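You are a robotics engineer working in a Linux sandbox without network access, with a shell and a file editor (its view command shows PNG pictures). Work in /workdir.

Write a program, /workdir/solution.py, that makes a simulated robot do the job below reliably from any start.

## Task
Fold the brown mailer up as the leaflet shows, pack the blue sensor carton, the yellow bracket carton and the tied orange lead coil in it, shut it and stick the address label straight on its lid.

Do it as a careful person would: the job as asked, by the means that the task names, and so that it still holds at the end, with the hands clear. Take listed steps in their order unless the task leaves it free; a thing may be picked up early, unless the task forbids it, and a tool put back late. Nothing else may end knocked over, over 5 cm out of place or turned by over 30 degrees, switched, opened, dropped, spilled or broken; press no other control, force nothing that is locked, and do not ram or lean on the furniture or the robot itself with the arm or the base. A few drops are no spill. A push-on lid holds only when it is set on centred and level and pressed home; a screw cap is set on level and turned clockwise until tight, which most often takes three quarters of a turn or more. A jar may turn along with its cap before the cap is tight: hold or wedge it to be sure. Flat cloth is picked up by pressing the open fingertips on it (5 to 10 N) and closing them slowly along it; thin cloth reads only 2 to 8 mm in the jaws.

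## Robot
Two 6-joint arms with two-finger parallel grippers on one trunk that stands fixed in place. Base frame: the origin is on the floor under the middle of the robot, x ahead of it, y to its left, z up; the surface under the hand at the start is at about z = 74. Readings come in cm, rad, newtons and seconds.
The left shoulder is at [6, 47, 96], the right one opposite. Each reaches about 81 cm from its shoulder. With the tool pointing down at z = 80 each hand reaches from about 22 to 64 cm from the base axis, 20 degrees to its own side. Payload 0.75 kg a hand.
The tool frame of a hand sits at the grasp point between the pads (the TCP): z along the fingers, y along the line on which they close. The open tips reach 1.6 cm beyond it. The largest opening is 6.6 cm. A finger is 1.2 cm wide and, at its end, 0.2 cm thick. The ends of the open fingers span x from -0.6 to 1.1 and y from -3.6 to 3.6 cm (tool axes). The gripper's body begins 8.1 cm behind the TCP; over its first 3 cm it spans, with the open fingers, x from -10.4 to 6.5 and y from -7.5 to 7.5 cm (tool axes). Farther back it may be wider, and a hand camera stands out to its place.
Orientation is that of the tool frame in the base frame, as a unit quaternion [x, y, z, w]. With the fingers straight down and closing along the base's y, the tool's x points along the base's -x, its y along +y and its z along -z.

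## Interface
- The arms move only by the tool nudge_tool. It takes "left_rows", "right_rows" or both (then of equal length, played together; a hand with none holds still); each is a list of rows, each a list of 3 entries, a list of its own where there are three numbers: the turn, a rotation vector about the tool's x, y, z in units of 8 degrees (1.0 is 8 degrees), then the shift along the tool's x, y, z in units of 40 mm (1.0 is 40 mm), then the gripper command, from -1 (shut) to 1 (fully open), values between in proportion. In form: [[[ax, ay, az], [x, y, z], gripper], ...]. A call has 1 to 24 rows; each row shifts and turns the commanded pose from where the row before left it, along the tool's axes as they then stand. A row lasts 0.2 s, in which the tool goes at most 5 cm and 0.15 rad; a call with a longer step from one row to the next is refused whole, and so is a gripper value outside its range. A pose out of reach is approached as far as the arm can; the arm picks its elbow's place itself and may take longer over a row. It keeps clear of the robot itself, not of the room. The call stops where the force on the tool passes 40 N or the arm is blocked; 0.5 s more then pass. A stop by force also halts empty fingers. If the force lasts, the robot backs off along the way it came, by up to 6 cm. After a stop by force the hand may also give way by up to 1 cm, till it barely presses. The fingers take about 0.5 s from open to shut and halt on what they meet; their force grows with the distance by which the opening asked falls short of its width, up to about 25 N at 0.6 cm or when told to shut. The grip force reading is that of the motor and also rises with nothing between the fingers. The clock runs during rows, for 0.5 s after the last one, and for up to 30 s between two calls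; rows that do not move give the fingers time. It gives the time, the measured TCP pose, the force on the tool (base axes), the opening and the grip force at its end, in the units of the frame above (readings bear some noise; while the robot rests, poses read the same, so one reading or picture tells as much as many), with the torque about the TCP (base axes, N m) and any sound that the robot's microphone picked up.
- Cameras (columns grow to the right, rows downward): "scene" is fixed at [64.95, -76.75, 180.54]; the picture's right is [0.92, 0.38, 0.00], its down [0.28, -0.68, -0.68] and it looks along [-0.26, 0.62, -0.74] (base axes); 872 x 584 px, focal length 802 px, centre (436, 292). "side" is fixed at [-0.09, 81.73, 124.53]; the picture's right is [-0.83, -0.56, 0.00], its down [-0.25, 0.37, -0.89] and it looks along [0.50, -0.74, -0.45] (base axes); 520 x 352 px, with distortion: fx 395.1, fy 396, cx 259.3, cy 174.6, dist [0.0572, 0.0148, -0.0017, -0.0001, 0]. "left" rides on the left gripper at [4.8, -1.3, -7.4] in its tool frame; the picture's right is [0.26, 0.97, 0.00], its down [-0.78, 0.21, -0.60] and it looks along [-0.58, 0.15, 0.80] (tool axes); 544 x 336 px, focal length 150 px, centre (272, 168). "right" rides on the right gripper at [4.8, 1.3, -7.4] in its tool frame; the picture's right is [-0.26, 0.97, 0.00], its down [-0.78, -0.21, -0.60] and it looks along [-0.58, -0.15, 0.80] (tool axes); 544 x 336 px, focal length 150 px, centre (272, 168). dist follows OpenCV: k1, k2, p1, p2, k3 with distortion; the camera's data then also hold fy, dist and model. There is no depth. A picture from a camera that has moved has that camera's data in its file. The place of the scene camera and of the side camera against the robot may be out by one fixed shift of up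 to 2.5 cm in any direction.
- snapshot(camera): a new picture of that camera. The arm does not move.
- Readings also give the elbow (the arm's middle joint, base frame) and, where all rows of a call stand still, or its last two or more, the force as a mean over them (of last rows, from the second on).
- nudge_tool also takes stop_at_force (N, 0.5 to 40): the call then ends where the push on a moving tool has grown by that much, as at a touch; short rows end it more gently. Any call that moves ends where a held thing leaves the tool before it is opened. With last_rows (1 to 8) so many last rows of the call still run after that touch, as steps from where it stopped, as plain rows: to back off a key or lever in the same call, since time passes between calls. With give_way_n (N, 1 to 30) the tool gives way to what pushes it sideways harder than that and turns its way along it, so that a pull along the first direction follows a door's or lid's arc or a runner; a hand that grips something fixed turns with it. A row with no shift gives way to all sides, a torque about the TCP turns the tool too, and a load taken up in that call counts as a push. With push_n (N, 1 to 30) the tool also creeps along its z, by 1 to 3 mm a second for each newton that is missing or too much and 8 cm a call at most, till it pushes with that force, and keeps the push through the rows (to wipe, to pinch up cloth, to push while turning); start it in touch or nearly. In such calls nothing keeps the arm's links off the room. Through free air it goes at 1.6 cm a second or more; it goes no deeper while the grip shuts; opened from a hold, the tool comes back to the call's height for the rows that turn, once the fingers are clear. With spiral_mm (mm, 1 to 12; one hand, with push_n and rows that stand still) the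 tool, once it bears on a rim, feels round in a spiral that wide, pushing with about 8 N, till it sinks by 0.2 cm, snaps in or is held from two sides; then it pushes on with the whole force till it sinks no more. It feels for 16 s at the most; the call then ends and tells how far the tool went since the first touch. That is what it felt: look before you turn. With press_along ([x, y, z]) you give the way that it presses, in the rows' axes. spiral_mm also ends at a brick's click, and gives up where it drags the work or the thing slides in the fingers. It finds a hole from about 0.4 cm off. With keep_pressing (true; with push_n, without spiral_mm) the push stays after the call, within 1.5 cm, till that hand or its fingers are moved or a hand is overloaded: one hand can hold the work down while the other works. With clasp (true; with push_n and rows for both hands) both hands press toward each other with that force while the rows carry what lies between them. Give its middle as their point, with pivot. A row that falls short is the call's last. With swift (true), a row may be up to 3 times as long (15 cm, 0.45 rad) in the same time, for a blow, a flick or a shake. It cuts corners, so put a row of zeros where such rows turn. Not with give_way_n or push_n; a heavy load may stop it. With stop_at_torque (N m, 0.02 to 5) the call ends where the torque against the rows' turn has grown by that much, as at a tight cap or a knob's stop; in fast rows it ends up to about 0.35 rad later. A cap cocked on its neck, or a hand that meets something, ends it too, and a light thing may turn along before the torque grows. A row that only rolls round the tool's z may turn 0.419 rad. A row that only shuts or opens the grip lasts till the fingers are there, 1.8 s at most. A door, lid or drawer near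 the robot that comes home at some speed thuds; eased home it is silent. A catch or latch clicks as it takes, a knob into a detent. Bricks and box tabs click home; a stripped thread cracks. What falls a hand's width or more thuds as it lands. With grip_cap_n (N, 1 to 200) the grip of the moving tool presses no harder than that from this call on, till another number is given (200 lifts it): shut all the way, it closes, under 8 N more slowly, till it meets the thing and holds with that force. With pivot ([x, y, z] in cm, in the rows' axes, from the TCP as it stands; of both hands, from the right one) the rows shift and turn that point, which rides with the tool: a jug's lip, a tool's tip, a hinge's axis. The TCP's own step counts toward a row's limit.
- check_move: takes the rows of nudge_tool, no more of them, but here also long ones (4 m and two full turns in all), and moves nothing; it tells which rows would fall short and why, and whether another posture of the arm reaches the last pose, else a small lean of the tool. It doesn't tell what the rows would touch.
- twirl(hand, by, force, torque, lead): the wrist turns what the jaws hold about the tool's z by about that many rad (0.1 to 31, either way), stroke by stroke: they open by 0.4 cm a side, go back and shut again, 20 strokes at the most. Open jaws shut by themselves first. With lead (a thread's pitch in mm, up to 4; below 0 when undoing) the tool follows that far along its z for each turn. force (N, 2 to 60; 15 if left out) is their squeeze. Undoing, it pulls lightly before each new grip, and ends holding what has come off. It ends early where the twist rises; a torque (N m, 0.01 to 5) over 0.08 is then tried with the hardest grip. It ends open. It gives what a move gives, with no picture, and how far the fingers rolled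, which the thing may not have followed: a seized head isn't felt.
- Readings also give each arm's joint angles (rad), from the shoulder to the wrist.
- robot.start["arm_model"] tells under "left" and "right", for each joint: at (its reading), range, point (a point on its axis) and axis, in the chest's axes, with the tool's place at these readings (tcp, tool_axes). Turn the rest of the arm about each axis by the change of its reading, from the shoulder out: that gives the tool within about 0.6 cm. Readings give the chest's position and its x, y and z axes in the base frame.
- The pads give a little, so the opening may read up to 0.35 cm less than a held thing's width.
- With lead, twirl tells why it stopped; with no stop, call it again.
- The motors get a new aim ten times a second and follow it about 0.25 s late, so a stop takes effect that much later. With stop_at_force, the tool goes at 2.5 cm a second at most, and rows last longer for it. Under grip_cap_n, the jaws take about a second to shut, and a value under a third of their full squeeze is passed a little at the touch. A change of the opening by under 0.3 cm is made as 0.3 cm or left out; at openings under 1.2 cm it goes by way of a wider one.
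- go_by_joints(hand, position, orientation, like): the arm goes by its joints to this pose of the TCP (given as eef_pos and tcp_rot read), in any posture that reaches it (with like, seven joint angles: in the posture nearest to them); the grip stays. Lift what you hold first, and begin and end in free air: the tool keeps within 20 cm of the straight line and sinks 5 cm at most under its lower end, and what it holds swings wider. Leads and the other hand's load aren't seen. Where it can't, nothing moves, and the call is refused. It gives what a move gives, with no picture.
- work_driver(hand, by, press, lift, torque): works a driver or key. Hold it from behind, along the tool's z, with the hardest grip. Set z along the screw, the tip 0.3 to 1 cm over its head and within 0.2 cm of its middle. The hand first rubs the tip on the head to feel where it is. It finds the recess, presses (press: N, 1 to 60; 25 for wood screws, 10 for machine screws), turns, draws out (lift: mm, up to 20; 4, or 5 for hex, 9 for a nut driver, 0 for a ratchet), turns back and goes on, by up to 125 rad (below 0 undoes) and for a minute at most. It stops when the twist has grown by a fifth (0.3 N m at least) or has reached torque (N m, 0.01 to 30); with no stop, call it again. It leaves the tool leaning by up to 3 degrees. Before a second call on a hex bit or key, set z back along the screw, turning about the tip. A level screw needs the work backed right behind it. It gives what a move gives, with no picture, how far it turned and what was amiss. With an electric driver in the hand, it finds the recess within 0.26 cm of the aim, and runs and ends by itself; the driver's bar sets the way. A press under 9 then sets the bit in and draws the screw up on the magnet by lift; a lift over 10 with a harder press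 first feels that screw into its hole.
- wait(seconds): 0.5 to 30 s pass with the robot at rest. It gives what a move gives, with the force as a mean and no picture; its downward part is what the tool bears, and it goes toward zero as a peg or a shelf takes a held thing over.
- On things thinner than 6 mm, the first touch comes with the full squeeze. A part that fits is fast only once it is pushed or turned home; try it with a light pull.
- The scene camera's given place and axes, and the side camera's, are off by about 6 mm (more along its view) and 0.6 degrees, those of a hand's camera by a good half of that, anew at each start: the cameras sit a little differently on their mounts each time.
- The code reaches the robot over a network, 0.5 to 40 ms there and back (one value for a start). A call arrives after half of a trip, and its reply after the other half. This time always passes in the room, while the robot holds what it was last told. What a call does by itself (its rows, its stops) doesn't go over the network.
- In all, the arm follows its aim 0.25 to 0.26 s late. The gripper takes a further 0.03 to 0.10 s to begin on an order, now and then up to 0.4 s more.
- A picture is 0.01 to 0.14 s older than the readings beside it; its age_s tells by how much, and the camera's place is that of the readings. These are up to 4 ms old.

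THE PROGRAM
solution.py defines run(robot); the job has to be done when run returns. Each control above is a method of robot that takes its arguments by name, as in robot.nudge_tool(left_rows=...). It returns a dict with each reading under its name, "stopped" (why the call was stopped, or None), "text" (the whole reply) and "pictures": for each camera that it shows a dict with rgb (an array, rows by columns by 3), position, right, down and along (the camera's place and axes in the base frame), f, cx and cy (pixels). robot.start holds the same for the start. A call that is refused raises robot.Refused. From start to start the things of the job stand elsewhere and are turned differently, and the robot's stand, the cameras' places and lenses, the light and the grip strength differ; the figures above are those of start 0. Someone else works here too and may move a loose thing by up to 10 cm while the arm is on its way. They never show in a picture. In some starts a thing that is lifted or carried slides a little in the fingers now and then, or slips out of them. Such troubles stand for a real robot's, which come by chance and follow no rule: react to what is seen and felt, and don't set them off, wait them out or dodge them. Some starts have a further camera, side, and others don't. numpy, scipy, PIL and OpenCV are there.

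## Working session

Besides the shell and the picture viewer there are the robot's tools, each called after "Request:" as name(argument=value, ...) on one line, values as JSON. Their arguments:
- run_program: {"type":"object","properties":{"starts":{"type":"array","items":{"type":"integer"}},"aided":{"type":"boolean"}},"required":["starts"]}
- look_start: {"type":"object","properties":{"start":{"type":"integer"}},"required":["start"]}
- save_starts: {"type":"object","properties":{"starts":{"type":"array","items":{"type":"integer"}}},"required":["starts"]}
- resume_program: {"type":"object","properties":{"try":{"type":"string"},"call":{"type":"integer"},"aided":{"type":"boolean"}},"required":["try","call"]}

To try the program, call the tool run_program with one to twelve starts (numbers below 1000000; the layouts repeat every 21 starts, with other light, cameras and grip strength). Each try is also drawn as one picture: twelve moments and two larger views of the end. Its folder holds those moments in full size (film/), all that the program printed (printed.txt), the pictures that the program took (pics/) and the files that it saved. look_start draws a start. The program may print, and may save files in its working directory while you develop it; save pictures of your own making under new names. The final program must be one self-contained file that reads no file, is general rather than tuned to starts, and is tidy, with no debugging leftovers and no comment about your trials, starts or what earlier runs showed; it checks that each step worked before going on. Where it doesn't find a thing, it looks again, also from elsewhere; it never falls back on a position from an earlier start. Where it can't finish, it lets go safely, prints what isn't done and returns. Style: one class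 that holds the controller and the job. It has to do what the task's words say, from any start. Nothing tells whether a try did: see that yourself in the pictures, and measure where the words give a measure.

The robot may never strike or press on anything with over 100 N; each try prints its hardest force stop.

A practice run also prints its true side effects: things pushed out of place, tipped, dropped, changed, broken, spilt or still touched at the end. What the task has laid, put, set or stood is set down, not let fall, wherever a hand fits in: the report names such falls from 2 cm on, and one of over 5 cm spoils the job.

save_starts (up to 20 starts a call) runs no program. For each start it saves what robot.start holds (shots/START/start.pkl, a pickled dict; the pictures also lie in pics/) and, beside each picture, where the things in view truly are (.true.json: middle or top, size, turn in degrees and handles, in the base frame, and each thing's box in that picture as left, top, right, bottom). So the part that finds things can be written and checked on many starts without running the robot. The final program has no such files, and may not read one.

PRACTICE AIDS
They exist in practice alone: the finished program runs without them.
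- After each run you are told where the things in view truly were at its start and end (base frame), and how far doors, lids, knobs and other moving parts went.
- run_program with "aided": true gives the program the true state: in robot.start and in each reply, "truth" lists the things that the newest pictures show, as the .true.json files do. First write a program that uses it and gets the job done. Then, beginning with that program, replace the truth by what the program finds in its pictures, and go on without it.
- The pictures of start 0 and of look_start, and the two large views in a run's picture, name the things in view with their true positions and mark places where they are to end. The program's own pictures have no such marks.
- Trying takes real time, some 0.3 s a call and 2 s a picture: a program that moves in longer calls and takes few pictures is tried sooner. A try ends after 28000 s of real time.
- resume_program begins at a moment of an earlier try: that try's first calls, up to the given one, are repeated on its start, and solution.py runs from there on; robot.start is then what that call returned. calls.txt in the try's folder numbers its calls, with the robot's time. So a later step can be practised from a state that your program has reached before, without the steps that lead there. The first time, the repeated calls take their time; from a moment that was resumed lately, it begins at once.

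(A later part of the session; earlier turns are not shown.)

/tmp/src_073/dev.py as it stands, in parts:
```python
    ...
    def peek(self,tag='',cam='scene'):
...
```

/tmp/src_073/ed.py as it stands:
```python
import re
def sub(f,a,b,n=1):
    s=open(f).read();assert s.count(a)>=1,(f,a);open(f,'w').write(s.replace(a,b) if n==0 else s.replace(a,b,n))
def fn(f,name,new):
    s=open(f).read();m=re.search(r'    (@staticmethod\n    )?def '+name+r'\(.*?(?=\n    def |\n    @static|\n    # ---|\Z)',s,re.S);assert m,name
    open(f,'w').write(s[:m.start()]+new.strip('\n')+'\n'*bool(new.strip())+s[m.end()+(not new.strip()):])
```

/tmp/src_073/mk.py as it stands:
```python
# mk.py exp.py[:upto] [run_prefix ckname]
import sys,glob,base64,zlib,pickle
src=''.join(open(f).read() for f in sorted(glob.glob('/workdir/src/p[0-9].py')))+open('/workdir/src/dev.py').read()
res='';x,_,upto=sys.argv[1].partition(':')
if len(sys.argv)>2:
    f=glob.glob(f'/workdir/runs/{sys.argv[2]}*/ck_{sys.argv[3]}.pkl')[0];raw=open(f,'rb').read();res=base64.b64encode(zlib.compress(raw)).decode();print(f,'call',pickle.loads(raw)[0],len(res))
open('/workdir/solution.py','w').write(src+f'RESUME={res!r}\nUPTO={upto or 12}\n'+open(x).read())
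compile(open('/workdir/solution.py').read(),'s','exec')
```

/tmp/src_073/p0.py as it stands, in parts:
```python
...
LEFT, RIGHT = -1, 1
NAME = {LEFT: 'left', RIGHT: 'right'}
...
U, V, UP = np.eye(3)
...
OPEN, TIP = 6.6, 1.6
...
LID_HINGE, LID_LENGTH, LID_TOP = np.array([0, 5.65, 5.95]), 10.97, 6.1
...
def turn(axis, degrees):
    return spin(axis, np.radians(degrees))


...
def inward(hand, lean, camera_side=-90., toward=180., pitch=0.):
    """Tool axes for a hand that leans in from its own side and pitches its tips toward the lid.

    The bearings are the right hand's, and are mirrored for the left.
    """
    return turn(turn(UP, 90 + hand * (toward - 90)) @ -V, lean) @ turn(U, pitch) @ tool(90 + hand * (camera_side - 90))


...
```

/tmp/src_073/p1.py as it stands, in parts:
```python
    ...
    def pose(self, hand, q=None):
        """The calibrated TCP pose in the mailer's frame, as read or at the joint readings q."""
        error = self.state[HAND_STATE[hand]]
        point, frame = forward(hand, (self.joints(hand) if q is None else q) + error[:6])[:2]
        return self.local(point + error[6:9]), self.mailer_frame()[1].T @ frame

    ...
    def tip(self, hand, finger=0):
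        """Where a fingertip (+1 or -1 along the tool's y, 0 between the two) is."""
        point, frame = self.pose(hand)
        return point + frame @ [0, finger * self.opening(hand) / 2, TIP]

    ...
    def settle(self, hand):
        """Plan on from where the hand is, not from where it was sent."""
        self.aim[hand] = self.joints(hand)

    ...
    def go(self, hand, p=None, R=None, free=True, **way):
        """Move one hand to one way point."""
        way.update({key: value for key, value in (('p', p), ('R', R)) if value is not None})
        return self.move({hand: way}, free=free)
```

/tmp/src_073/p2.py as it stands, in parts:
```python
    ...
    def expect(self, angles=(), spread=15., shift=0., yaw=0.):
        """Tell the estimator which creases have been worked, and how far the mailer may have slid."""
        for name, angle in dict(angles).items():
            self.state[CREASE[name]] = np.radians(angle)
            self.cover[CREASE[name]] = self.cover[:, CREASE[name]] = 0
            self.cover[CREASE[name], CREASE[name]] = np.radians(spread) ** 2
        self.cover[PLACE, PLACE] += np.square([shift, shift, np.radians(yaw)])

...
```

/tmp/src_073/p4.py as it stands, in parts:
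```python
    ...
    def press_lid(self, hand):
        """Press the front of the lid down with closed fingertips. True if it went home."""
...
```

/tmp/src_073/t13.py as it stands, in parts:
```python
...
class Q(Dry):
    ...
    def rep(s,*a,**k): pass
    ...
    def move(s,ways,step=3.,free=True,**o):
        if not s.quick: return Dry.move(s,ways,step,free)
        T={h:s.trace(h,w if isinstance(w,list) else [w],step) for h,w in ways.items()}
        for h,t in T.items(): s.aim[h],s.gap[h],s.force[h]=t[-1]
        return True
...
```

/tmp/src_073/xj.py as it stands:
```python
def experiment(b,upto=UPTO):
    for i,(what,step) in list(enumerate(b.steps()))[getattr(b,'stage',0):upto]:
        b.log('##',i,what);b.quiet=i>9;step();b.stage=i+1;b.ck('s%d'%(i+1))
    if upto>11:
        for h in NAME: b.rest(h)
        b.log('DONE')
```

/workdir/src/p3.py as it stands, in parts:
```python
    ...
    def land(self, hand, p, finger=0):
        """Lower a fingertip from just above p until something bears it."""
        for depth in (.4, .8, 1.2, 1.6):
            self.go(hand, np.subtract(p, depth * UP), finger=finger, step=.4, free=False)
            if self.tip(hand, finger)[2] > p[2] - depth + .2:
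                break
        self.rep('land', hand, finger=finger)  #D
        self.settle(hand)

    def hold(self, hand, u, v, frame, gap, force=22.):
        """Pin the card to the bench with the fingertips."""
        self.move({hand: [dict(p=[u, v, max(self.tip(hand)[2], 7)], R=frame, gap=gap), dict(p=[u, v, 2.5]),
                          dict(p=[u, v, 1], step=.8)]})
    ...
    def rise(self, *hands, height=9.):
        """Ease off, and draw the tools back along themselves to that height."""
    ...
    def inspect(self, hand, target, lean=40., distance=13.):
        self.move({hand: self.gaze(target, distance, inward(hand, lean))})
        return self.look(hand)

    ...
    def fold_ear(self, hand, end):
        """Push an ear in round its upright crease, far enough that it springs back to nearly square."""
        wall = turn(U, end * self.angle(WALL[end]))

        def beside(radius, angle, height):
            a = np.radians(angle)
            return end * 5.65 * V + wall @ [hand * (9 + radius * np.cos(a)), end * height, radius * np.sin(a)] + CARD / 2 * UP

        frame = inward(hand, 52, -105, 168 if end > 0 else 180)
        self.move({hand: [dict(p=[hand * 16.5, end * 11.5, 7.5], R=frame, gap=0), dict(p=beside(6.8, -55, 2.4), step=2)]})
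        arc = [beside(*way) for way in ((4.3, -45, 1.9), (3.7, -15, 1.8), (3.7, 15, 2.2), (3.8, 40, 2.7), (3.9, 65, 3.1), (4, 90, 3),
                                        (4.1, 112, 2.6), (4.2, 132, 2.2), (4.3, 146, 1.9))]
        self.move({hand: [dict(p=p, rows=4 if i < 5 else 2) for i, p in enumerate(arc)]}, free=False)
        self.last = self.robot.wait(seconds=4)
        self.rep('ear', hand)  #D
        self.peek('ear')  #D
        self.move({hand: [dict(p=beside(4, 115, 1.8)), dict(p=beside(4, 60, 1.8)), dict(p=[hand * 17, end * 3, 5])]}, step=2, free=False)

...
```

View /workdir/v/s.png

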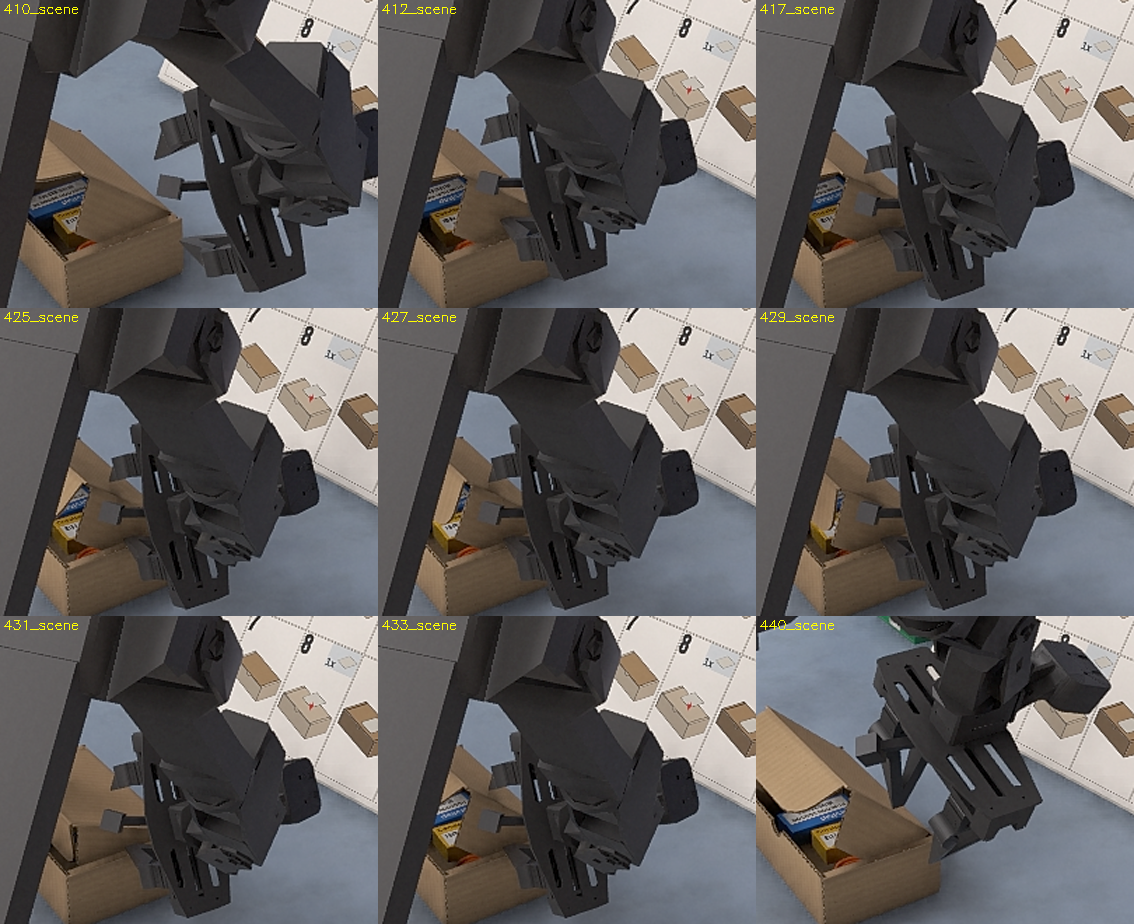

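```bash
cd /workdir/src; python3 - <<'E'
from ed import *
sub('p3.py','''dict(p=beside(6.8, -55, 2.4), step=2)]})
        arc = [beside(*way) for way in ((4.3, -45, 1.9), (3.7, -15, 1.8), (3.7, 15, 2.2), (3.8, 40, 2.7), (3.9, 65, 3.1), (4, 90, 3),
                                        (4.1, 112, 2.6), (4.2, 132, 2.2), (4.3, 146, 1.9))]
        self.move({hand: [dict(p=p, rows=4 if i < 5 else 2) for i, p in enumerate(arc)]}, free=False)''',
'''dict(p=beside(7, -58, 2.6), step=2)]})
        arc = [beside(*way) for way in ((5.8, -70, 2.1), (3.9, -55, 1.9), (3.7, -15, 1.8), (3.7, 15, 2.2), (3.8, 40, 2.7), (3.9, 65, 3.1),
                                        (4, 90, 3), (4.1, 112, 2.6), (4.2, 132, 2.2), (4.3, 146, 1.9))]
        self.move({hand: [dict(p=p, rows=4 if 0 < i < 6 else 2) for i, p in enumerate(arc)]}, free=False)''')
sub('p4.py','''        self.settle(hand)
        self.move({hand: [dict(gap=OPEN, rows=3), dict(p=self.tip(hand) - 6 * self.pose(hand)[1][:, 2])]}, free=False)
        self.peek('opened')  #D
        self.rise(*NAME, height=13)
''','''        self.hand_over_tuck(hand)

    def hand_over_tuck(self, hand):
        """Let the tuck spring against the front wall, while the finger on the lid stays there and pushes it down."""
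        self.settle(hand)
        arm = self.tip(hand, -hand) - LID_HINGE
        ways = [dict(p=LID_HINGE + turn(U, more) @ arm, finger=-hand, gap=gap, R=inward(hand, lean, 0, pitch=pitch), rows=3)
                for more, pitch, gap, lean in ((1, 32, 3.9, 0), (3, 20, 4.4, 6), (6, 10, 5.8, 12), (16, 8, 6, 12))]
        for w in ways:  #D
            self.move({hand: w}, free=False)  #D
            self.rep('over', hand, finger=-hand)  #D
            self.peek()  #D
        self.move({hand: [dict(F=-6 * UP, rows=2), dict(rows=2)]}, free=False)
        self.rep('down', hand, finger=-hand)  #D
        self.peek('down')  #D
        self.rise(*NAME, height=13)
''')
E
cat > xb.py <<'E'
def experiment(b):
    b.quiet=1
    b.hand_over_tuck(LEFT);b.peek('left')
    b.go(RIGHT, [20, -3, 16], inward(RIGHT, 20))
    b.expect({'lid': 85, 'tuck': 92}, 6, shift=.8, yaw=3)
    b.inspect(LEFT, [-4, -2, 6], 45, 15)
    b.press_lid(LEFT);b.peek('end')
E
python3 mk.py xj.py; python3 t13.py "[0]" 10-10;  python3 t13.py "[0]" 5-6; python3 mk.py xb.py 076_start7 entered
```

```text
move:34<enter_wings:909<shut:1515 {'l rail hand': 0.0, 'r rail hand': 0.0, 'r rail tuck': -0.2}
move:34<enter_wings:912<shut:1515 {'l rail hand': 0.0, 'r rail hand': 0.0, 'r rail tuck': -0.2}
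move:34<enter_wings:919<shut:1515 {'r rail hand': -0.1}
move:34<go:358<land:20 {'r finger outerR': 0.1, 'r finger ridgeR': -0.1, 'r finger innerR': -0.1, 'r finger wingR': -0.3}
move:34<close_lid:982<shut:1520 {'l rail tuck': 0.4, 'l cam tuck': 0.1}
move:34<hand_over_tuck:995<close_lid:986 {'l rail tuck': 0.4, 'l cam tuck': 0.2}
move:34<hand_over_tuck:995<close_lid:986 {'l cam tuck': 0.3}
move:34<hand_over_tuck:995<close_lid:986 {'l cam tuck': 0.3}
move:34<hand_over_tuck:995<close_lid:986 {'l rail tuck': -0.2, 'l cam tuck': -0.4}
move:34<hand_over_tuck:998<close_lid:986 {'l rail tuck': -0.2, 'l cam tuck': -0.4}
move:34<rise:619<hand_over_tuck:1001 {'l rail tuck': -0.2, 'l cam tuck': -0.4, 'l finger lid': -0.4, 'l finger tuck': -0.3, 'r finger lid': -0.3, 'r finger outerR': 0.1, 'r finger ridgeR': -0.1, 'r finger innerR': -0.1, 'r finger wingR': -0.3}
move:34<press_lid:1005<press_lid:29 {'l finger lid': -0.0}
move:34<rise:619<press_lid:1009 {'l finger lid': -0.3, 'l finger tuck': -0.3}
0 21.0 62 o[42 48] drag drag drag b[40  8] y[41  3] o[39 -2] (55, 0)
move:34<fold_ear:775<fold_ears:1455 {'l rail lid': 0.0, 'l rail wingL': -0.2, 'l wrist wingL': 0.4}
move:34<fold_ear:779<fold_ears:1455 {'l rail wingL': 0.6}
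move:34<fold_ear:775<fold_ears:1455 {'r rail lid': 0.6, 'r rail wingR': -0.1}
move:34<fold_ear:779<fold_ears:1455 {'r rail block': 0.3}
move:34<fold_ear:772<fold_ears:1455 {'r rail block': 0.4}
move:34<fold_ear:779<fold_ears:1455 {'r rail block': 0.3}
move:34<gaze_both:1343<overview:1386 {'r rail block': 0.5}
0 21.0 62 o[42 48] drag drag drag b[40  8] y[41  3] o[39 -2] (55, 0)
/workdir/runs/076_start7/ck_entered.pkl call 390 28988
```

Request:
resume_program(try="076_start7", call=390, aided=true)

```text
start 7: the program ran to its end; ended at 716 s after 21 calls; force stops 0; side effects: none; picture: runs/077_start7/film.png
truly, at the start (base frame, cm): brown mailer middle [37.7, -5.7, 74.1], turned -111.0 degrees; blue sensor carton middle [66.7, 36.6, 74.9], turned 103.0 degrees; brown mailer inside top [38.1, -5.8, 74.3], turned -111.0 degrees; yellow bracket carton middle [36.2, 25.1, 74.9], turned -84.0 degrees; tied orange lead coil middle [58.0, 23.5, 74.8], turned 89.0 degrees; address label middle [51.3, -37.9, 81.5], turned -57.0 degrees; brown mailer front wall middle [29.8, -2.6, 74.1], turned to 0.0 degrees (shut 90.0, open 0.0); brown mailer right outer wall middle [33.2, -17.1, 74.1], turned to -0.0 degrees (shut 90.0, open 0.0); brown mailer right front ear middle [25.7, -13.3, 74.1], turned to -0.0 degrees (shut 90.0, open 0.0); brown mailer right wall top middle [32.0, -20.1, 74.1], turned to 0.0 degrees (shut 90.0, open 0.0); brown mailer back wall middle [45.7, -8.8, 74.1], turned to -0.0 degrees (shut 90.0, open 0.0); brown mailer right back ear middle [41.3, -19.4, 74.1], turned to 0.0 degrees (shut 90.0, open 0.0); brown mailer right inner wall middle [30.9, -23.1, 74.1], turned to 0.0 degrees (shut 90.0, open 0.0); brown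 mailer left outer wall middle [42.2, 5.7, 74.1], turned to -0.0 degrees (shut 90.0, open 0.0); brown mailer left front ear middle [34.0, 8.1, 74.1], turned to -0.0 degrees (shut 90.0, open 0.0); brown mailer left back ear middle [49.7, 1.9, 74.1], turned to 0.0 degrees (shut 90.0, open 0.0)
truly, at the end (base frame, cm): brown mailer middle [41.0, 2.8, 74.1], turned -92.0 degrees; blue sensor carton middle [42.0, 8.0, 75.2], turned 179.0 degrees; brown mailer inside top [41.4, 2.8, 74.3], turned -92.0 degrees; yellow bracket carton middle [42.5, 3.6, 75.2], turned -5.0 degrees; tied orange lead coil middle [40.6, -2.3, 75.1], turned 161.0 degrees; address label middle [51.3, -37.9, 81.5], turned -57.0 degrees; brown mailer lid middle [41.0, 2.8, 79.7], turned to 91.1 degrees (shut 90.0, open 0.0); brown mailer left wall top middle [41.2, 11.8, 80.0], turned to 80.9 degrees (shut 90.0, open 0.0); brown mailer left lid wing middle [41.2, 11.1, 77.6], turned to 88.9 degrees (shut 90.0, open 0.0); brown mailer front wall middle [35.3, 3.0, 77.0], turned to 89.1 degrees (shut 90.0, open 0.0); brown mailer tuck flap middle [35.6, 3.0, 76.9], turned to 88.5 degrees (shut 90.0, open 0.0); brown mailer left front ear middle [38.0, 11.9, 77.0], turned to 89.5 degrees (shut 90.0, open 0.0); brown mailer left inner wall middle [41.2, 11.5, 77.2], turned to 98.3 degrees (shut 90.0, open 0.0); brown mailer left outer wall middle [41.2, 12.2, 77.1], turned to 89.6 degrees (shut 90.0, open 0.0); brown mailer left back ear middle [44.3, 11.7, 76.9], turned to 89.5 degrees (shut 90.0, open 0.0); brown mailer back wall middle [46.5, 2.7, 77.1], turned to 91.3 degrees (shut 90.0, open 0.0)
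truly, parts that move: brown mailer front wall turns from 90 (shut) to 0 (open) degrees: 0 at the start, 0 to 90 on the way, 89.1 at the end; brown mailer right outer wall turns from 90 (shut) to 0 (open) degrees: -0 at the start, -5.3 to 90.4 on the way, 89.5 at the end; brown mailer right front ear turns from 90 (shut) to 0 (open) degrees: -0 at the start, -31.6 to 155.7 on the way, 89.5 at the end; brown mailer right wall top turns from 90 (shut) to 0 (open) degrees: 0 at the start, -0.3 to 99.4 on the way, 92.9 at the end; brown mailer back wall turns from 90 (shut) to 0 (open) degrees: -0 at the start, -0 to 160.8 on the way, 91.3 at the end; brown mailer right back ear turns from 90 (shut) to 0 (open) degrees: 0 at the start, -73.5 to 145.5 on the way, 89.5 at the end; brown mailer right inner wall turns from 90 (shut) to 0 (open) degrees: 0 at the start, 0 to 109.2 on the way, 86.4 at the end; brown mailer left outer wall turns from 90 (shut) to 0 (open) degrees: -0 at the start, -0 to 90.3 on the way, 89.6 at the end
```

```bash
cd /workdir; ./L 150 077
```

```text
/workdir/runs/077_start7
 391 t=695 over l tip [-0.7 -1.2 8.8] err [-0.1 -0.1 -0. ] F [ 0. -2. -0.] gap 3.94 2.9
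 #392 pic100 TRUE [41.4, 2.6] -91.0 lid=66 tuck=111 wingL=88 wingR=91
 393 t=696 over l tip [-0.7 -1. 8.8] err [-0.1 0.3 0.3] F [-1. 0. 1.] gap 4.39 0.5
 #394 pic101 TRUE [41.4, 2.6] -91.0 lid=66 tuck=104 wingL=88 wingR=91
 395 t=697 over l tip [-0.7 -0.7 8.7] err [-0. 0.7 0.5] F [5. 5. 1.] gap 5.85 1.2
 #396 pic102 TRUE [41.4, 2.6] -91.0 lid=67 tuck=104 wingL=88 wingR=91
 397 t=698 over l tip [-0.7 -1.1 7.4] err [-0.1 0.6 0.4] F [-4. -2. 5.] gap 5.85 0.7
 #398 pic103 TRUE [41.4, 2.6] -91.0 lid=78 tuck=99 wingL=89 wingR=92
 399 t=700 down l tip [-0.9 -1.4 7. ] err [-0.3 0.4 0.1] F [-0. 1. 6.] gap 5.88 1.2
 #400 pic104 down TRUE [41.4, 2.6] -91.0 lid=81 tuck=97 wingL=89 wingR=91
 #402 pic105 left TRUE [41.3, 2.5] -91.0 lid=81 tuck=97 wingL=89 wingR=89
 look pic106 l ok 425 0.50 [ 41.6 2.7 -91. ] err [ 0.3 0.2 -0. ] front=89 back=90 lid=83 tuck=91 fearL=89(90) bearL=89(90) outerL=90(90) ridgeL=80(81)
 407 t=714 pressed l tip [-0.3 -3.6 5.9] err [-0.3 -0.2 -0.3] F [1. 1. 7.] gap 0.0 25.4
 #411 pic109 end TRUE [41.0, 2.8] -92.0 lid=91 tuck=88 wingL=89
end t=716 calls 411
```

```bash
cd /workdir/src; cat p7.py p6.py p5.py
```

```text
    # ------------------------------------------------------------------ goods

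    def find_goods(self, *names):
        """Look over the bench from one place after another until these things are found."""
        missing = list(names)
        for x, y in ((46, 36), (46, 46), (54, 30), (46, 58), (40, 16), (36, 0)):
            self.rise(LEFT, height=10)
            self.move({LEFT: [dict(p=self.tip(LEFT) * [1, 1, 0] + 24 * UP), self.from_base(self.gaze([x, y, BENCH_Z], 24, tool(90)))]}, step=4)
            self.views.append(self.snap(LEFT))
            seen = {name: self.see_goods(self.views[-1], name) for name in missing}
            self.goods.update({name: pose for name, pose in seen.items() if pose})
            missing = [name for name in missing if not seen[name]]
            self.told(*names)  #D
            if not missing:
                return
        raise RuntimeError(f'the {missing[0]} is nowhere to be seen')

    def choose_grip(self, name, any_grip):
        """How best to take a thing: its own axes, and the tool's in them. None if it is out of reach."""
        (middle, axes), (length, width, _), options = self.goods[name], GOODS[name][0], []
        attitudes = [(14, 0)] + [(pitch, lean) for lean in (0, -12, 12, -22, 22) for pitch in (0, 28, -14, -28)] * any_grip
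        for bearing in range(0, 360, 180 if length > width else 20):
            for pitch, lean in attitudes:
                own, grip = axes @ turn(UP, bearing), inward(LEFT, lean, 90, pitch=pitch)
                frame = own @ grip
                spot = middle + own @ GOODS[name][1][0] - TIP * frame[:, 2]
                postures = [self.solve(LEFT, self.local(spot + up * UP), self.mailer_frame()[1].T @ frame) for up in (0, 9)]
                if all(q is not None and q[1] < 1.1 and q[2] > .45 and q[4] > .3 and abs(q[5]) < 2.65 for q in postures):
                    options.append((np.linalg.norm(middle - 14 * frame[:, 0] - FREE) + abs(pitch - 14) / 4 + abs(lean), own, grip))
        return min(options, key=lambda option: option[0])[1:] if options else None

    def ferry(self, p, frame, height, carrying=False):
        """Take the left hand across the bench to above p (base frame), turning it where there is room."""
        self.settle(LEFT)
        start, end, level = self.world(self.tip(LEFT)), np.array(p, float), BENCH_Z + height
        ways = [dict(p=start), dict(p=start + .6 * (FREE - start)), dict(p=end + .5 * (FREE - end), R=frame), dict(p=end)]
        for way in ways:
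            way['p'][2] = level
        return self.move({LEFT: [self.from_base(way) for way in ways]}, step=2.5, carrying=carrying)

    def pick(self, name, any_grip):
        """Take a thing after a close look at it. The tool's axes in its own, or None if the jaws are empty."""
        (length, width, _), (point, gap, _), _ = GOODS[name]
        for _ in range(3):
            choice, expected = self.choose_grip(name, any_grip), self.goods[name][0]
            if not choice:
                return None
            planned, grip = choice
            self.ferry(expected + planned @ point, planned @ grip, 9)
            self.go(LEFT, self.tip(LEFT) * [1, 1, 0] + 5 * UP, gap=OPEN, step=1)
            seen = self.see_goods(self.snap(LEFT), name)
            if not seen:
                return None
            middle, axes = self.goods[name] = seen
            own = planned if length == width else axes @ turn(UP, 180 * (axes[:, 0] @ planned[:, 0] < 0))
            self.told(name)  #D
            if np.linalg.norm(middle - expected) < 3 and own[:, 0] @ planned[:, 0] > .95:
                break
        spot = self.local(middle + own @ point) * [1, 1, 0]
        self.go(LEFT, spot + 3 * UP, self.mailer_frame()[1].T @ own @ grip, gap=gap, step=.7)
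        self.go(LEFT, spot + (spot - self.tip(LEFT)) * [.5, .5, 0] + .5 * UP, step=.7)
        self.move({LEFT: [dict(gap=0, rows=5), dict(rows=2)]}, free=False)
        self.rep('gripped', LEFT)  #D
        if self.opening(LEFT) > .4:
            return grip
        self.let_go(LEFT, gap, 9)
        return None

    def set_down(self, name, spot, slide=0.):
        """Lower the carried thing until the fingertips are at that spot, let it go, and see where it lies."""
        if self.opening(LEFT) > .3:
            beside = spot + slide * U
            for up in (4, 2.5, .3):
                self.move({LEFT: dict(p=beside + up * UP, step=.8)}, free=up > 2, carrying=True)
                self.rep('lower', LEFT)  #D
            self.move({LEFT: dict(p=spot + (beside - self.tip(LEFT)) * [.6, .6, 0], step=.4, rows=2)}, free=False, carrying=True)
            self.rep('set down', LEFT)  #D
            self.peek('', 'left');self.told(name)  #D
        tip, frame = self.tip(LEFT), self.pose(LEFT)[1]
        self.move({LEFT: [dict(gap=GOODS[name][1][2], rows=4), dict(rows=1), dict(p=tip - 3 * frame[:, 2], step=1)]}, free=False)
        self.go(LEFT, (tip - 8 * frame[:, 2]) * [1, 1, 0] + 9 * UP, gap=OPEN)
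        seen = self.see_goods(self.snap(LEFT), name)
        if seen:
            self.goods[name] = seen
            self.told(name)  #D
        else:
            self.find_goods(name)

    def park(self, name):
        """Move a thing to a clear spot on the left of the bench."""
        bench, card, white = self.plan(self.views)
        clear = cv2.distanceTransform(self.cleaned(bench > card + white, 7, cv2.MORPH_CLOSE).astype('u1'), cv2.DIST_L2, 3) * CELL
        for other, (middle, _) in self.goods.items():
            clear = np.minimum(clear, np.linalg.norm(PLAN - middle, axis=2) - 4 + 99 * (other == name))
        x, y = PLAN[..., 0], PLAN[..., 1]
        merit = 10 * np.minimum(clear, 6.5) - np.abs(x - self.goods[name][0][0]) / 4 - y - 999 * ((y < 48) | (y > 66) | (np.abs(x - 44) > 11))
        spot, own = PLAN.reshape(-1, 3)[merit.argmax()], turn(UP, -20)
        grip = self.pick(name, True)
        if grip is None:
            self.find_goods(name)
        else:
            spot = spot + own @ GOODS[name][1][0]
            self.ferry(spot, own @ grip, 4, True)
            self.set_down(name, self.local(spot) + .5 * UP)

    def in_mailer(self, name):
        return (np.abs(self.local(self.goods[name][0])[:2]) < (7, 4)).all()

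    def pack(self, name):
        """Put a thing in its place in the mailer."""
        u, v, slide, lean = GOODS[name][2]
        for _ in range(5):
            if not self.choose_grip(name, False):
                self.park(name)
            elif self.pick(name, False) is None:
                self.find_goods(name)
            else:
                spot = [u, v, CARD + .5 - lean / 40] + GOODS[name][1][0]
                if self.ferry(self.world(spot + slide * U), self.mailer_frame()[1] @ inward(LEFT, lean, 90, pitch=14), 8.5, True):
                    self.expect(shift=.4, yaw=1.5)
                    self.look(LEFT)
                self.set_down(name, spot, slide)
            if self.in_mailer(name):
                return
        raise RuntimeError(f'the {name} did not get into the mailer')

    # ------------------------------------------------------------------ label

    def find_label(self):
        """Look over the right of the bench for the label on its feeder. Its middle and axes (base frame), or None."""
        for x, y in ((39, -35), (31, -36), (48, -36), (40, -27), (40, -44)):
            spot = np.array([x, y, LABEL_Z])
            self.move({RIGHT: [dict(p=self.tip(RIGHT) * [1, 1, 0] + 20 * UP), self.from_base(dict(self.gaze(spot, 16, tool(-90, 10)), sweep=True))]})
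            seen = self.see_label(self.snap(RIGHT), spot, np.eye(3), 17)
            if seen:
                return seen
        return None

    def see_label(self, view, near, axes, within):
        """The label's middle and axes (base frame), if it lies in that plane within that far of that place."""
        disc = cv2.getStructuringElement(cv2.MORPH_ELLIPSE, (int(view['f'] / max(self.project(view, near)[1], 10)) * 2 + 1,) * 2)
        for light in (.3, 0, -.3, -.6):
            white, solid = (view['light'] > light) & (np.abs(view['warm'] - .02) < .12), np.zeros(view['warm'].shape, 'u1')
            cv2.drawContours(solid, cv2.findContours(white.astype('u1'), cv2.RETR_EXTERNAL, cv2.CHAIN_APPROX_NONE)[0], -1, 1, -1)
            for middle, size, own in self.patches(view, cv2.morphologyEx(solid, cv2.MORPH_OPEN, disc), near, axes):
                if np.linalg.norm(middle - near) < within and np.abs(np.divide(size, LABEL_SIZE) - 1).max() < .13:
                    return self.fit_label(view, middle, own)
        return None

    def fit_label(self, view, middle, axes):
        """Refine the label's place by its four edges; its known size tells how far off it is."""
        eye, offsets = self.camera(view, self.state)[0], np.arange(-.6, .61, .03)
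        normals = np.repeat([U, -U, V, -V], 12, 0)
        points = (normals + np.cross(UP, normals) * np.tile(np.linspace(-.8, .8, 12), 4)[:, None]) * [*LABEL_SIZE, 0] / 2
        gradient = np.c_[normals[:, :2], np.cross(points, normals)[:, 2], (points * normals).sum(1)]
        for _ in range(2):
            at = self.project(view, middle + (points[:, None] + normals[:, None] * offsets[:, None]) @ axes.T)[0]
            profile = map_coordinates(view['rgb'][..., 2].astype('f4'), [at[..., 1], at[..., 0]], order=1)
            miss, change = offsets[4:-4][(profile[:, :-8] - profile[:, 8:]).argmax(1)], np.zeros(4)
            for scale in (1, .3, .1, .05, .05):
                weight = 1 / (1 + np.square((miss - gradient @ change) / scale))
                change = np.linalg.solve(gradient.T * weight @ gradient, gradient.T * weight @ miss)
            middle, axes = eye + (middle + axes[:, :2] @ change[:2] - eye) / (1 + change[3]), axes @ spin(UP, change[2])
        self.log('  label', middle, np.degrees(np.arctan2(-axes[0, 1], axes[1, 1])).round(1), np.median(np.abs(miss - gradient @ change)).round(2))  #D
        return middle, axes

    @staticmethod
    def label_grip(lean, swing):
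        """Tool axes in the label's own: leaning toward its far end, and swung about the closing line."""
        return tool(-90, lean) @ turn(V, swing)

    def label_attitude(self, middle, axes):
        """The lean and swing in which the hand best gets at the label's free end."""
        def room(lean, swing):
            frame, tip = axes @ self.label_grip(lean, swing), middle + axes @ [-4.4, 0, -1]
            body = tip + np.array([(x, y, -z) for x in (-2.6, 2.6) for y, z in ((4.5, 6.7), (6, 8.8), (6, 11.3), (.5, 22))]) @ frame.T
            q = np.array([inverse(RIGHT, tip + axes @ shift - frame @ [0, 2.5, TIP], frame) for shift in ([0, 0, 0], [-2, 2, 5], [4, 0, 10])])
            return min(np.maximum(body[:, 0] - BASE_FRONT, body[:, 2] - BASE_TOP).min() / 8, q[:, 4].min() - .3,
                       ([2.95, 2.4, 2.75] - np.abs(q[:, [2, 3, 5]])).min())

        return max(((lean, swing) for lean in range(25, 56, 3) for swing in (-15, -8, 0, 8, 15)),
                   key=lambda pair: min(room(*pair), .08) * 600 + pair[0] - abs(pair[1]) / 4)

    def take_label(self, middle, axes):
        """Scoop the label's free end up, pinch it and peel it off its feeder. The tool's swing."""
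        lean, swing = self.label_attitude(middle, axes)

        def at(along, up, **way):
            return self.from_base(dict(way, p=middle + axes @ [along, 0, up], finger=1, R=axes @ self.label_grip(lean, swing)))

        self.move({RIGHT: [at(-5.5, 9, gap=OPEN, sweep=True), at(-5.5, 4.5), dict(rows=2)]}, step=1.3)
        middle, axes = self.see_label(self.snap(RIGHT), middle, axes, 3) or (middle, axes)
        slope = np.tan(np.radians(lean))
        back, low = -4.5 - slope / 2, -.5 - .65 / slope
        self.move({RIGHT: [at(back, 2, gap=5), at(back, -.3, step=.6), at(-4.2, low, step=.4)]})
        self.move({RIGHT: [at(-3.3, low - .2), at(-2.9, -.3), at(-2.6, .6), dict(gap=0, finger=1, rows=7), dict(rows=3)]}, step=.3, free=False)
        self.lab('pinched')  #D
        self.move({RIGHT: [at(-2.2, 1.4), at(-1.2, 3), at(.2, 5.5), at(.2, 9, step=1)]}, step=.35, free=False)
        return swing

    def lay_label(self, swing):
        """Bring the label over the lid, see how it sits in the fingers, and lay it down far end first."""
        square, slant = turn(UP, 90), turn(V, 25)
        frame = square @ self.label_grip(65, swing)
        hover = LABEL_PLACE + [0, -2, 5.2]
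        self.move({RIGHT: [dict(R=square @ self.label_grip(8, swing), p=self.tip(RIGHT) * [1, 1, 0] + 19 * UP, sweep=True),
                           dict(p=hover + [6, -2, 5], R=square @ self.label_grip(30, swing)), dict(p=hover + 3 * UP, R=frame)],
                   LEFT: self.gaze([3.5, 1, LID_TOP + 1], 11, inward(LEFT, 30, 180, pitch=-10))})
        self.go(RIGHT, hover, step=.6)
        view = self.snap(LEFT)
        self.absorb(view)
        to_base, tip = self.mailer_frame()[1], self.tip(RIGHT)
        seen = self.see_label(view, self.world(tip + square @ slant @ (2.3 * U)), to_base @ square @ slant, 3)
        self.lab('hover')  #D
        if not seen:
            return False
        middle, axes = self.local(seen[0]), to_base.T @ seen[1]
        mend = square @ slant @ axes.T
        frame, arm = mend @ frame, mend @ (tip - middle) - square @ slant @ (4 * U)
        end, length = LABEL_PLACE + 4 * V, -arm @ square @ slant[:, 0]
        self.log('arm', arm, length, Rotation.from_matrix(mend).as_rotvec(degrees=True))  #D
        self.move({RIGHT: [dict(p=end + arm + .8 * UP, R=frame, step=.5), dict(p=end + arm, step=.3)]}, free=False)
        self.lab('touch')  #D
        self.move({RIGHT: [dict(p=end + turn(U, angle) @ arm, rows=2) for angle in (6, 12, 18)]}, free=False)
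        self.lab('laid')  #D
        self.move({LEFT: [dict(p=LABEL_PLACE + [0, 2.8, 3], R=inward(LEFT, 35, 0), gap=0), dict(p=LABEL_PLACE + [0, 2.8, .6], step=.6)]})
        self.land(LEFT, LABEL_PLACE + 2.8 * V)
        self.go(LEFT, F=-10 * UP, rows=3, free=False)
        self.lab('pressed')  #D
        self.ck('pressed')  #D
        self.move({RIGHT: [dict(gap=2.5, finger=1, rows=5), dict(rows=2)]}, free=False)
        self.lab('opened')  #D
        tip = self.tip(RIGHT, 1)
        self.go(RIGHT, tip - 5 * V + .5 * UP, finger=1, step=.4, free=False)
        self.go(RIGHT, tip - 4 * V + 6 * UP, square @ self.label_grip(40, swing))
        self.rise(LEFT)
        return True

    def rub_label(self):
        """Dab the whole label down, from the end that is stuck toward the other."""
        self.move({RIGHT: dict(p=[16, -8, 15], R=inward(RIGHT, 25), gap=OPEN), LEFT: dict(p=LABEL_PLACE + [0, 3, 1.5])})
        for v in (3.3, 1.7, 0, -1.7, -3.3):
            spots = [LABEL_PLACE + [u, v, 0] for u in (0, -2.2, 2.2)]
            self.move({LEFT: [way for spot in spots for way in (
                dict(p=spot + 1.3 * UP), dict(p=spot, rows=2), dict(F=-8 * UP), dict(rows=2), dict(p=spot + 1.3 * UP, F=[0, 0, 0], rows=2))]},
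                free=False)
        self.rise(LEFT, height=12)

    # ------------------------------------------------------------------ survey

    @staticmethod
    def cleaned(mask, size, how=cv2.MORPH_OPEN):
        return cv2.morphologyEx(mask.astype('u1'), how, cv2.getStructuringElement(cv2.MORPH_ELLIPSE, (size, size))) > 0

    def plan(self, views):
        """Per cell of the bench's plan, how many views show bench, card and white there."""
        counts = np.zeros((3, *PLAN.shape[:2]))
        for view in views:
            pixels, depth = self.project(view, PLAN)
            warm, green, light = (map_coordinates(view[key], [pixels[..., 1], pixels[..., 0]], order=1, cval=np.nan)
                                  for key in ('warm', 'green', 'light'))
            seen = (depth > 5) & (np.linalg.norm(PLAN - self.camera(view, self.state)[0], axis=2) < 70)
            counts += seen & [(np.abs(warm + .27) < .17) & (np.abs(green) < .1) & (light > -.75),
                              (warm > .17) & (warm < .95) & (np.abs(green - .05) < .13), (np.abs(warm - .05) < .1) & (light > .15)]
        return counts

    def measure_bench(self, views):
        """Find the bench's front edge and the foot of the leaflet."""
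        bench, card, white = self.plan(views)
        x, y = PLAN[..., 0], PLAN[..., 1]
        top = self.cleaned(bench > card, 7) & (np.abs(y - 10) < 50)
        fronts = x[top.argmax(0), 0][top.any(0)]
        leaflet = self.cleaned(self.cleaned(white > bench, 9, cv2.MORPH_CLOSE), 17) & (np.abs(y - 5) < 25) & (x > 48)
        if len(fronts):
            self.bench_edge = np.percentile(fronts, 20)
        self.leaflet = np.percentile(x[leaflet], 1) if leaflet.any() else max(self.bench_edge, BASE_FRONT) + 38

    def find_blank(self, views):
        """Search the whole bench for the flat blank."""
        bench, card, _ = self.plan(views)
        votes = ((card * (PLAN[..., 0] > self.bench_edge + 1) * (PLAN[..., 1] > -42) - bench) / np.maximum(card + bench, 1)).astype('f4')
        votes, best = np.pad(votes, 60), (-np.inf,)
        for yaw in np.radians(np.arange(-180, 180, 4)):
            shape = np.zeros((121, 121), 'f4')
            for *_, outline in PANELS.values():
                cv2.fillPoly(shape, [np.round(np.array(outline) @ spin(UP, yaw)[:2, :2].T / CELL + 60).astype('i4')[:, ::-1]], 1)
            scores = cv2.matchTemplate(votes, shape, cv2.TM_CCORR) / shape.sum()
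            best = max(best, (scores.max(), *PLAN.reshape(-1, 3)[scores.argmax(), :2], yaw))
        self.log('blank', np.round(best[:3], 2), np.degrees(best[3]).round())  #D
        return best[1:] if best[0] > .4 else None

    def patches(self, view, mask, origin, axes=np.eye(3)):
        """The mask's patches as rectangles on a plane: (middle, (length, width), axes with the length first)."""
        found = []
        for outline in cv2.findContours(mask.astype('u1'), cv2.RETR_EXTERNAL, cv2.CHAIN_APPROX_NONE)[0]:
            if len(outline) > 12:
                flat = (self.on_plane(view, outline[:, 0], origin, axes[:, 2]) - origin) @ axes[:, :2]
                middle, size, bearing = cv2.minAreaRect(flat.astype('f4'))
                bearing = (bearing + 90 * (size[0] < size[1]) + 90) % 180 - 90
                found.append((origin + axes[:, :2] @ middle, sorted(size)[::-1], axes @ turn(UP, bearing)))
        return found

    def see_goods(self, view, name):
        """The middle and axes (base frame, length along y) of the patch most like that thing, or None."""
        warm, green, light, (length, width, height) = view['warm'], view['green'], view['light'], GOODS[name][0]
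        colour = {'blue': (warm < -.52) & (np.abs(green) < .12), 'yellow': (warm > .35) & (green > .06 + .18 * warm),
                  'orange': (warm > .25) & (green < .1 * warm - .1)}[name.split()[0]] & (light > -1.8)
        level = (BENCH_Z + height / 2) * UP
        eye, found = self.camera(view, self.state)[0], []
        scale = view['f'] / (eye - level)[2]
        apart = cv2.distanceTransform((~colour).astype('u1'), cv2.DIST_L2, 3) / scale
        rays, bearings = np.radians(np.arange(0, 360, 10)), np.radians(np.arange(0, 180, 2))
        ways, off = np.c_[np.cos(rays), np.sin(rays)], rays - bearings[:, None]
        shape = (width * np.abs(np.cos(off)) + length * np.abs(np.sin(off))) / 2 if length > width else 0 * off + width / 2
        for mask in (colour, colour | (apart < 3) & (light > .12), colour | (apart < 3) & (light > .28)):
            count, patches = cv2.connectedComponents(cv2.dilate(mask.astype('u1'), np.ones((1 + int(.8 * scale),) * 2)))
            for patch in np.flatnonzero(np.bincount(patches[colour], minlength=count) > 10):
                extent = (self.on_plane(view, np.argwhere(mask & (patches == patch))[:, ::-1], level)[:, :2] @ ways.T).max(0)
                x, y = middle = 2 * extent @ ways / len(ways)
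                slant = (middle - eye[:2]) / (eye - level)[2]
                rest = extent + .5 / scale - ways @ middle - np.abs(ways @ slant) * height / 2 - shape
                misfit = rest.std(1) + np.abs(rest.mean(1)) / 2
                if 12 < x < self.leaflet + 14 * (y > 18) and -25 < y < 70 and np.linalg.norm(slant) < 1.4 and misfit.min() < .55:
                    found.append((misfit.min(), level + [x, y, 0], spin(UP, bearings[misfit.argmin()])))
        self.fits = sorted(round(float(f[0]), 2) for f in found)[:1]  #D
        return min(found, key=lambda entry: entry[0])[1:] if found else None
```

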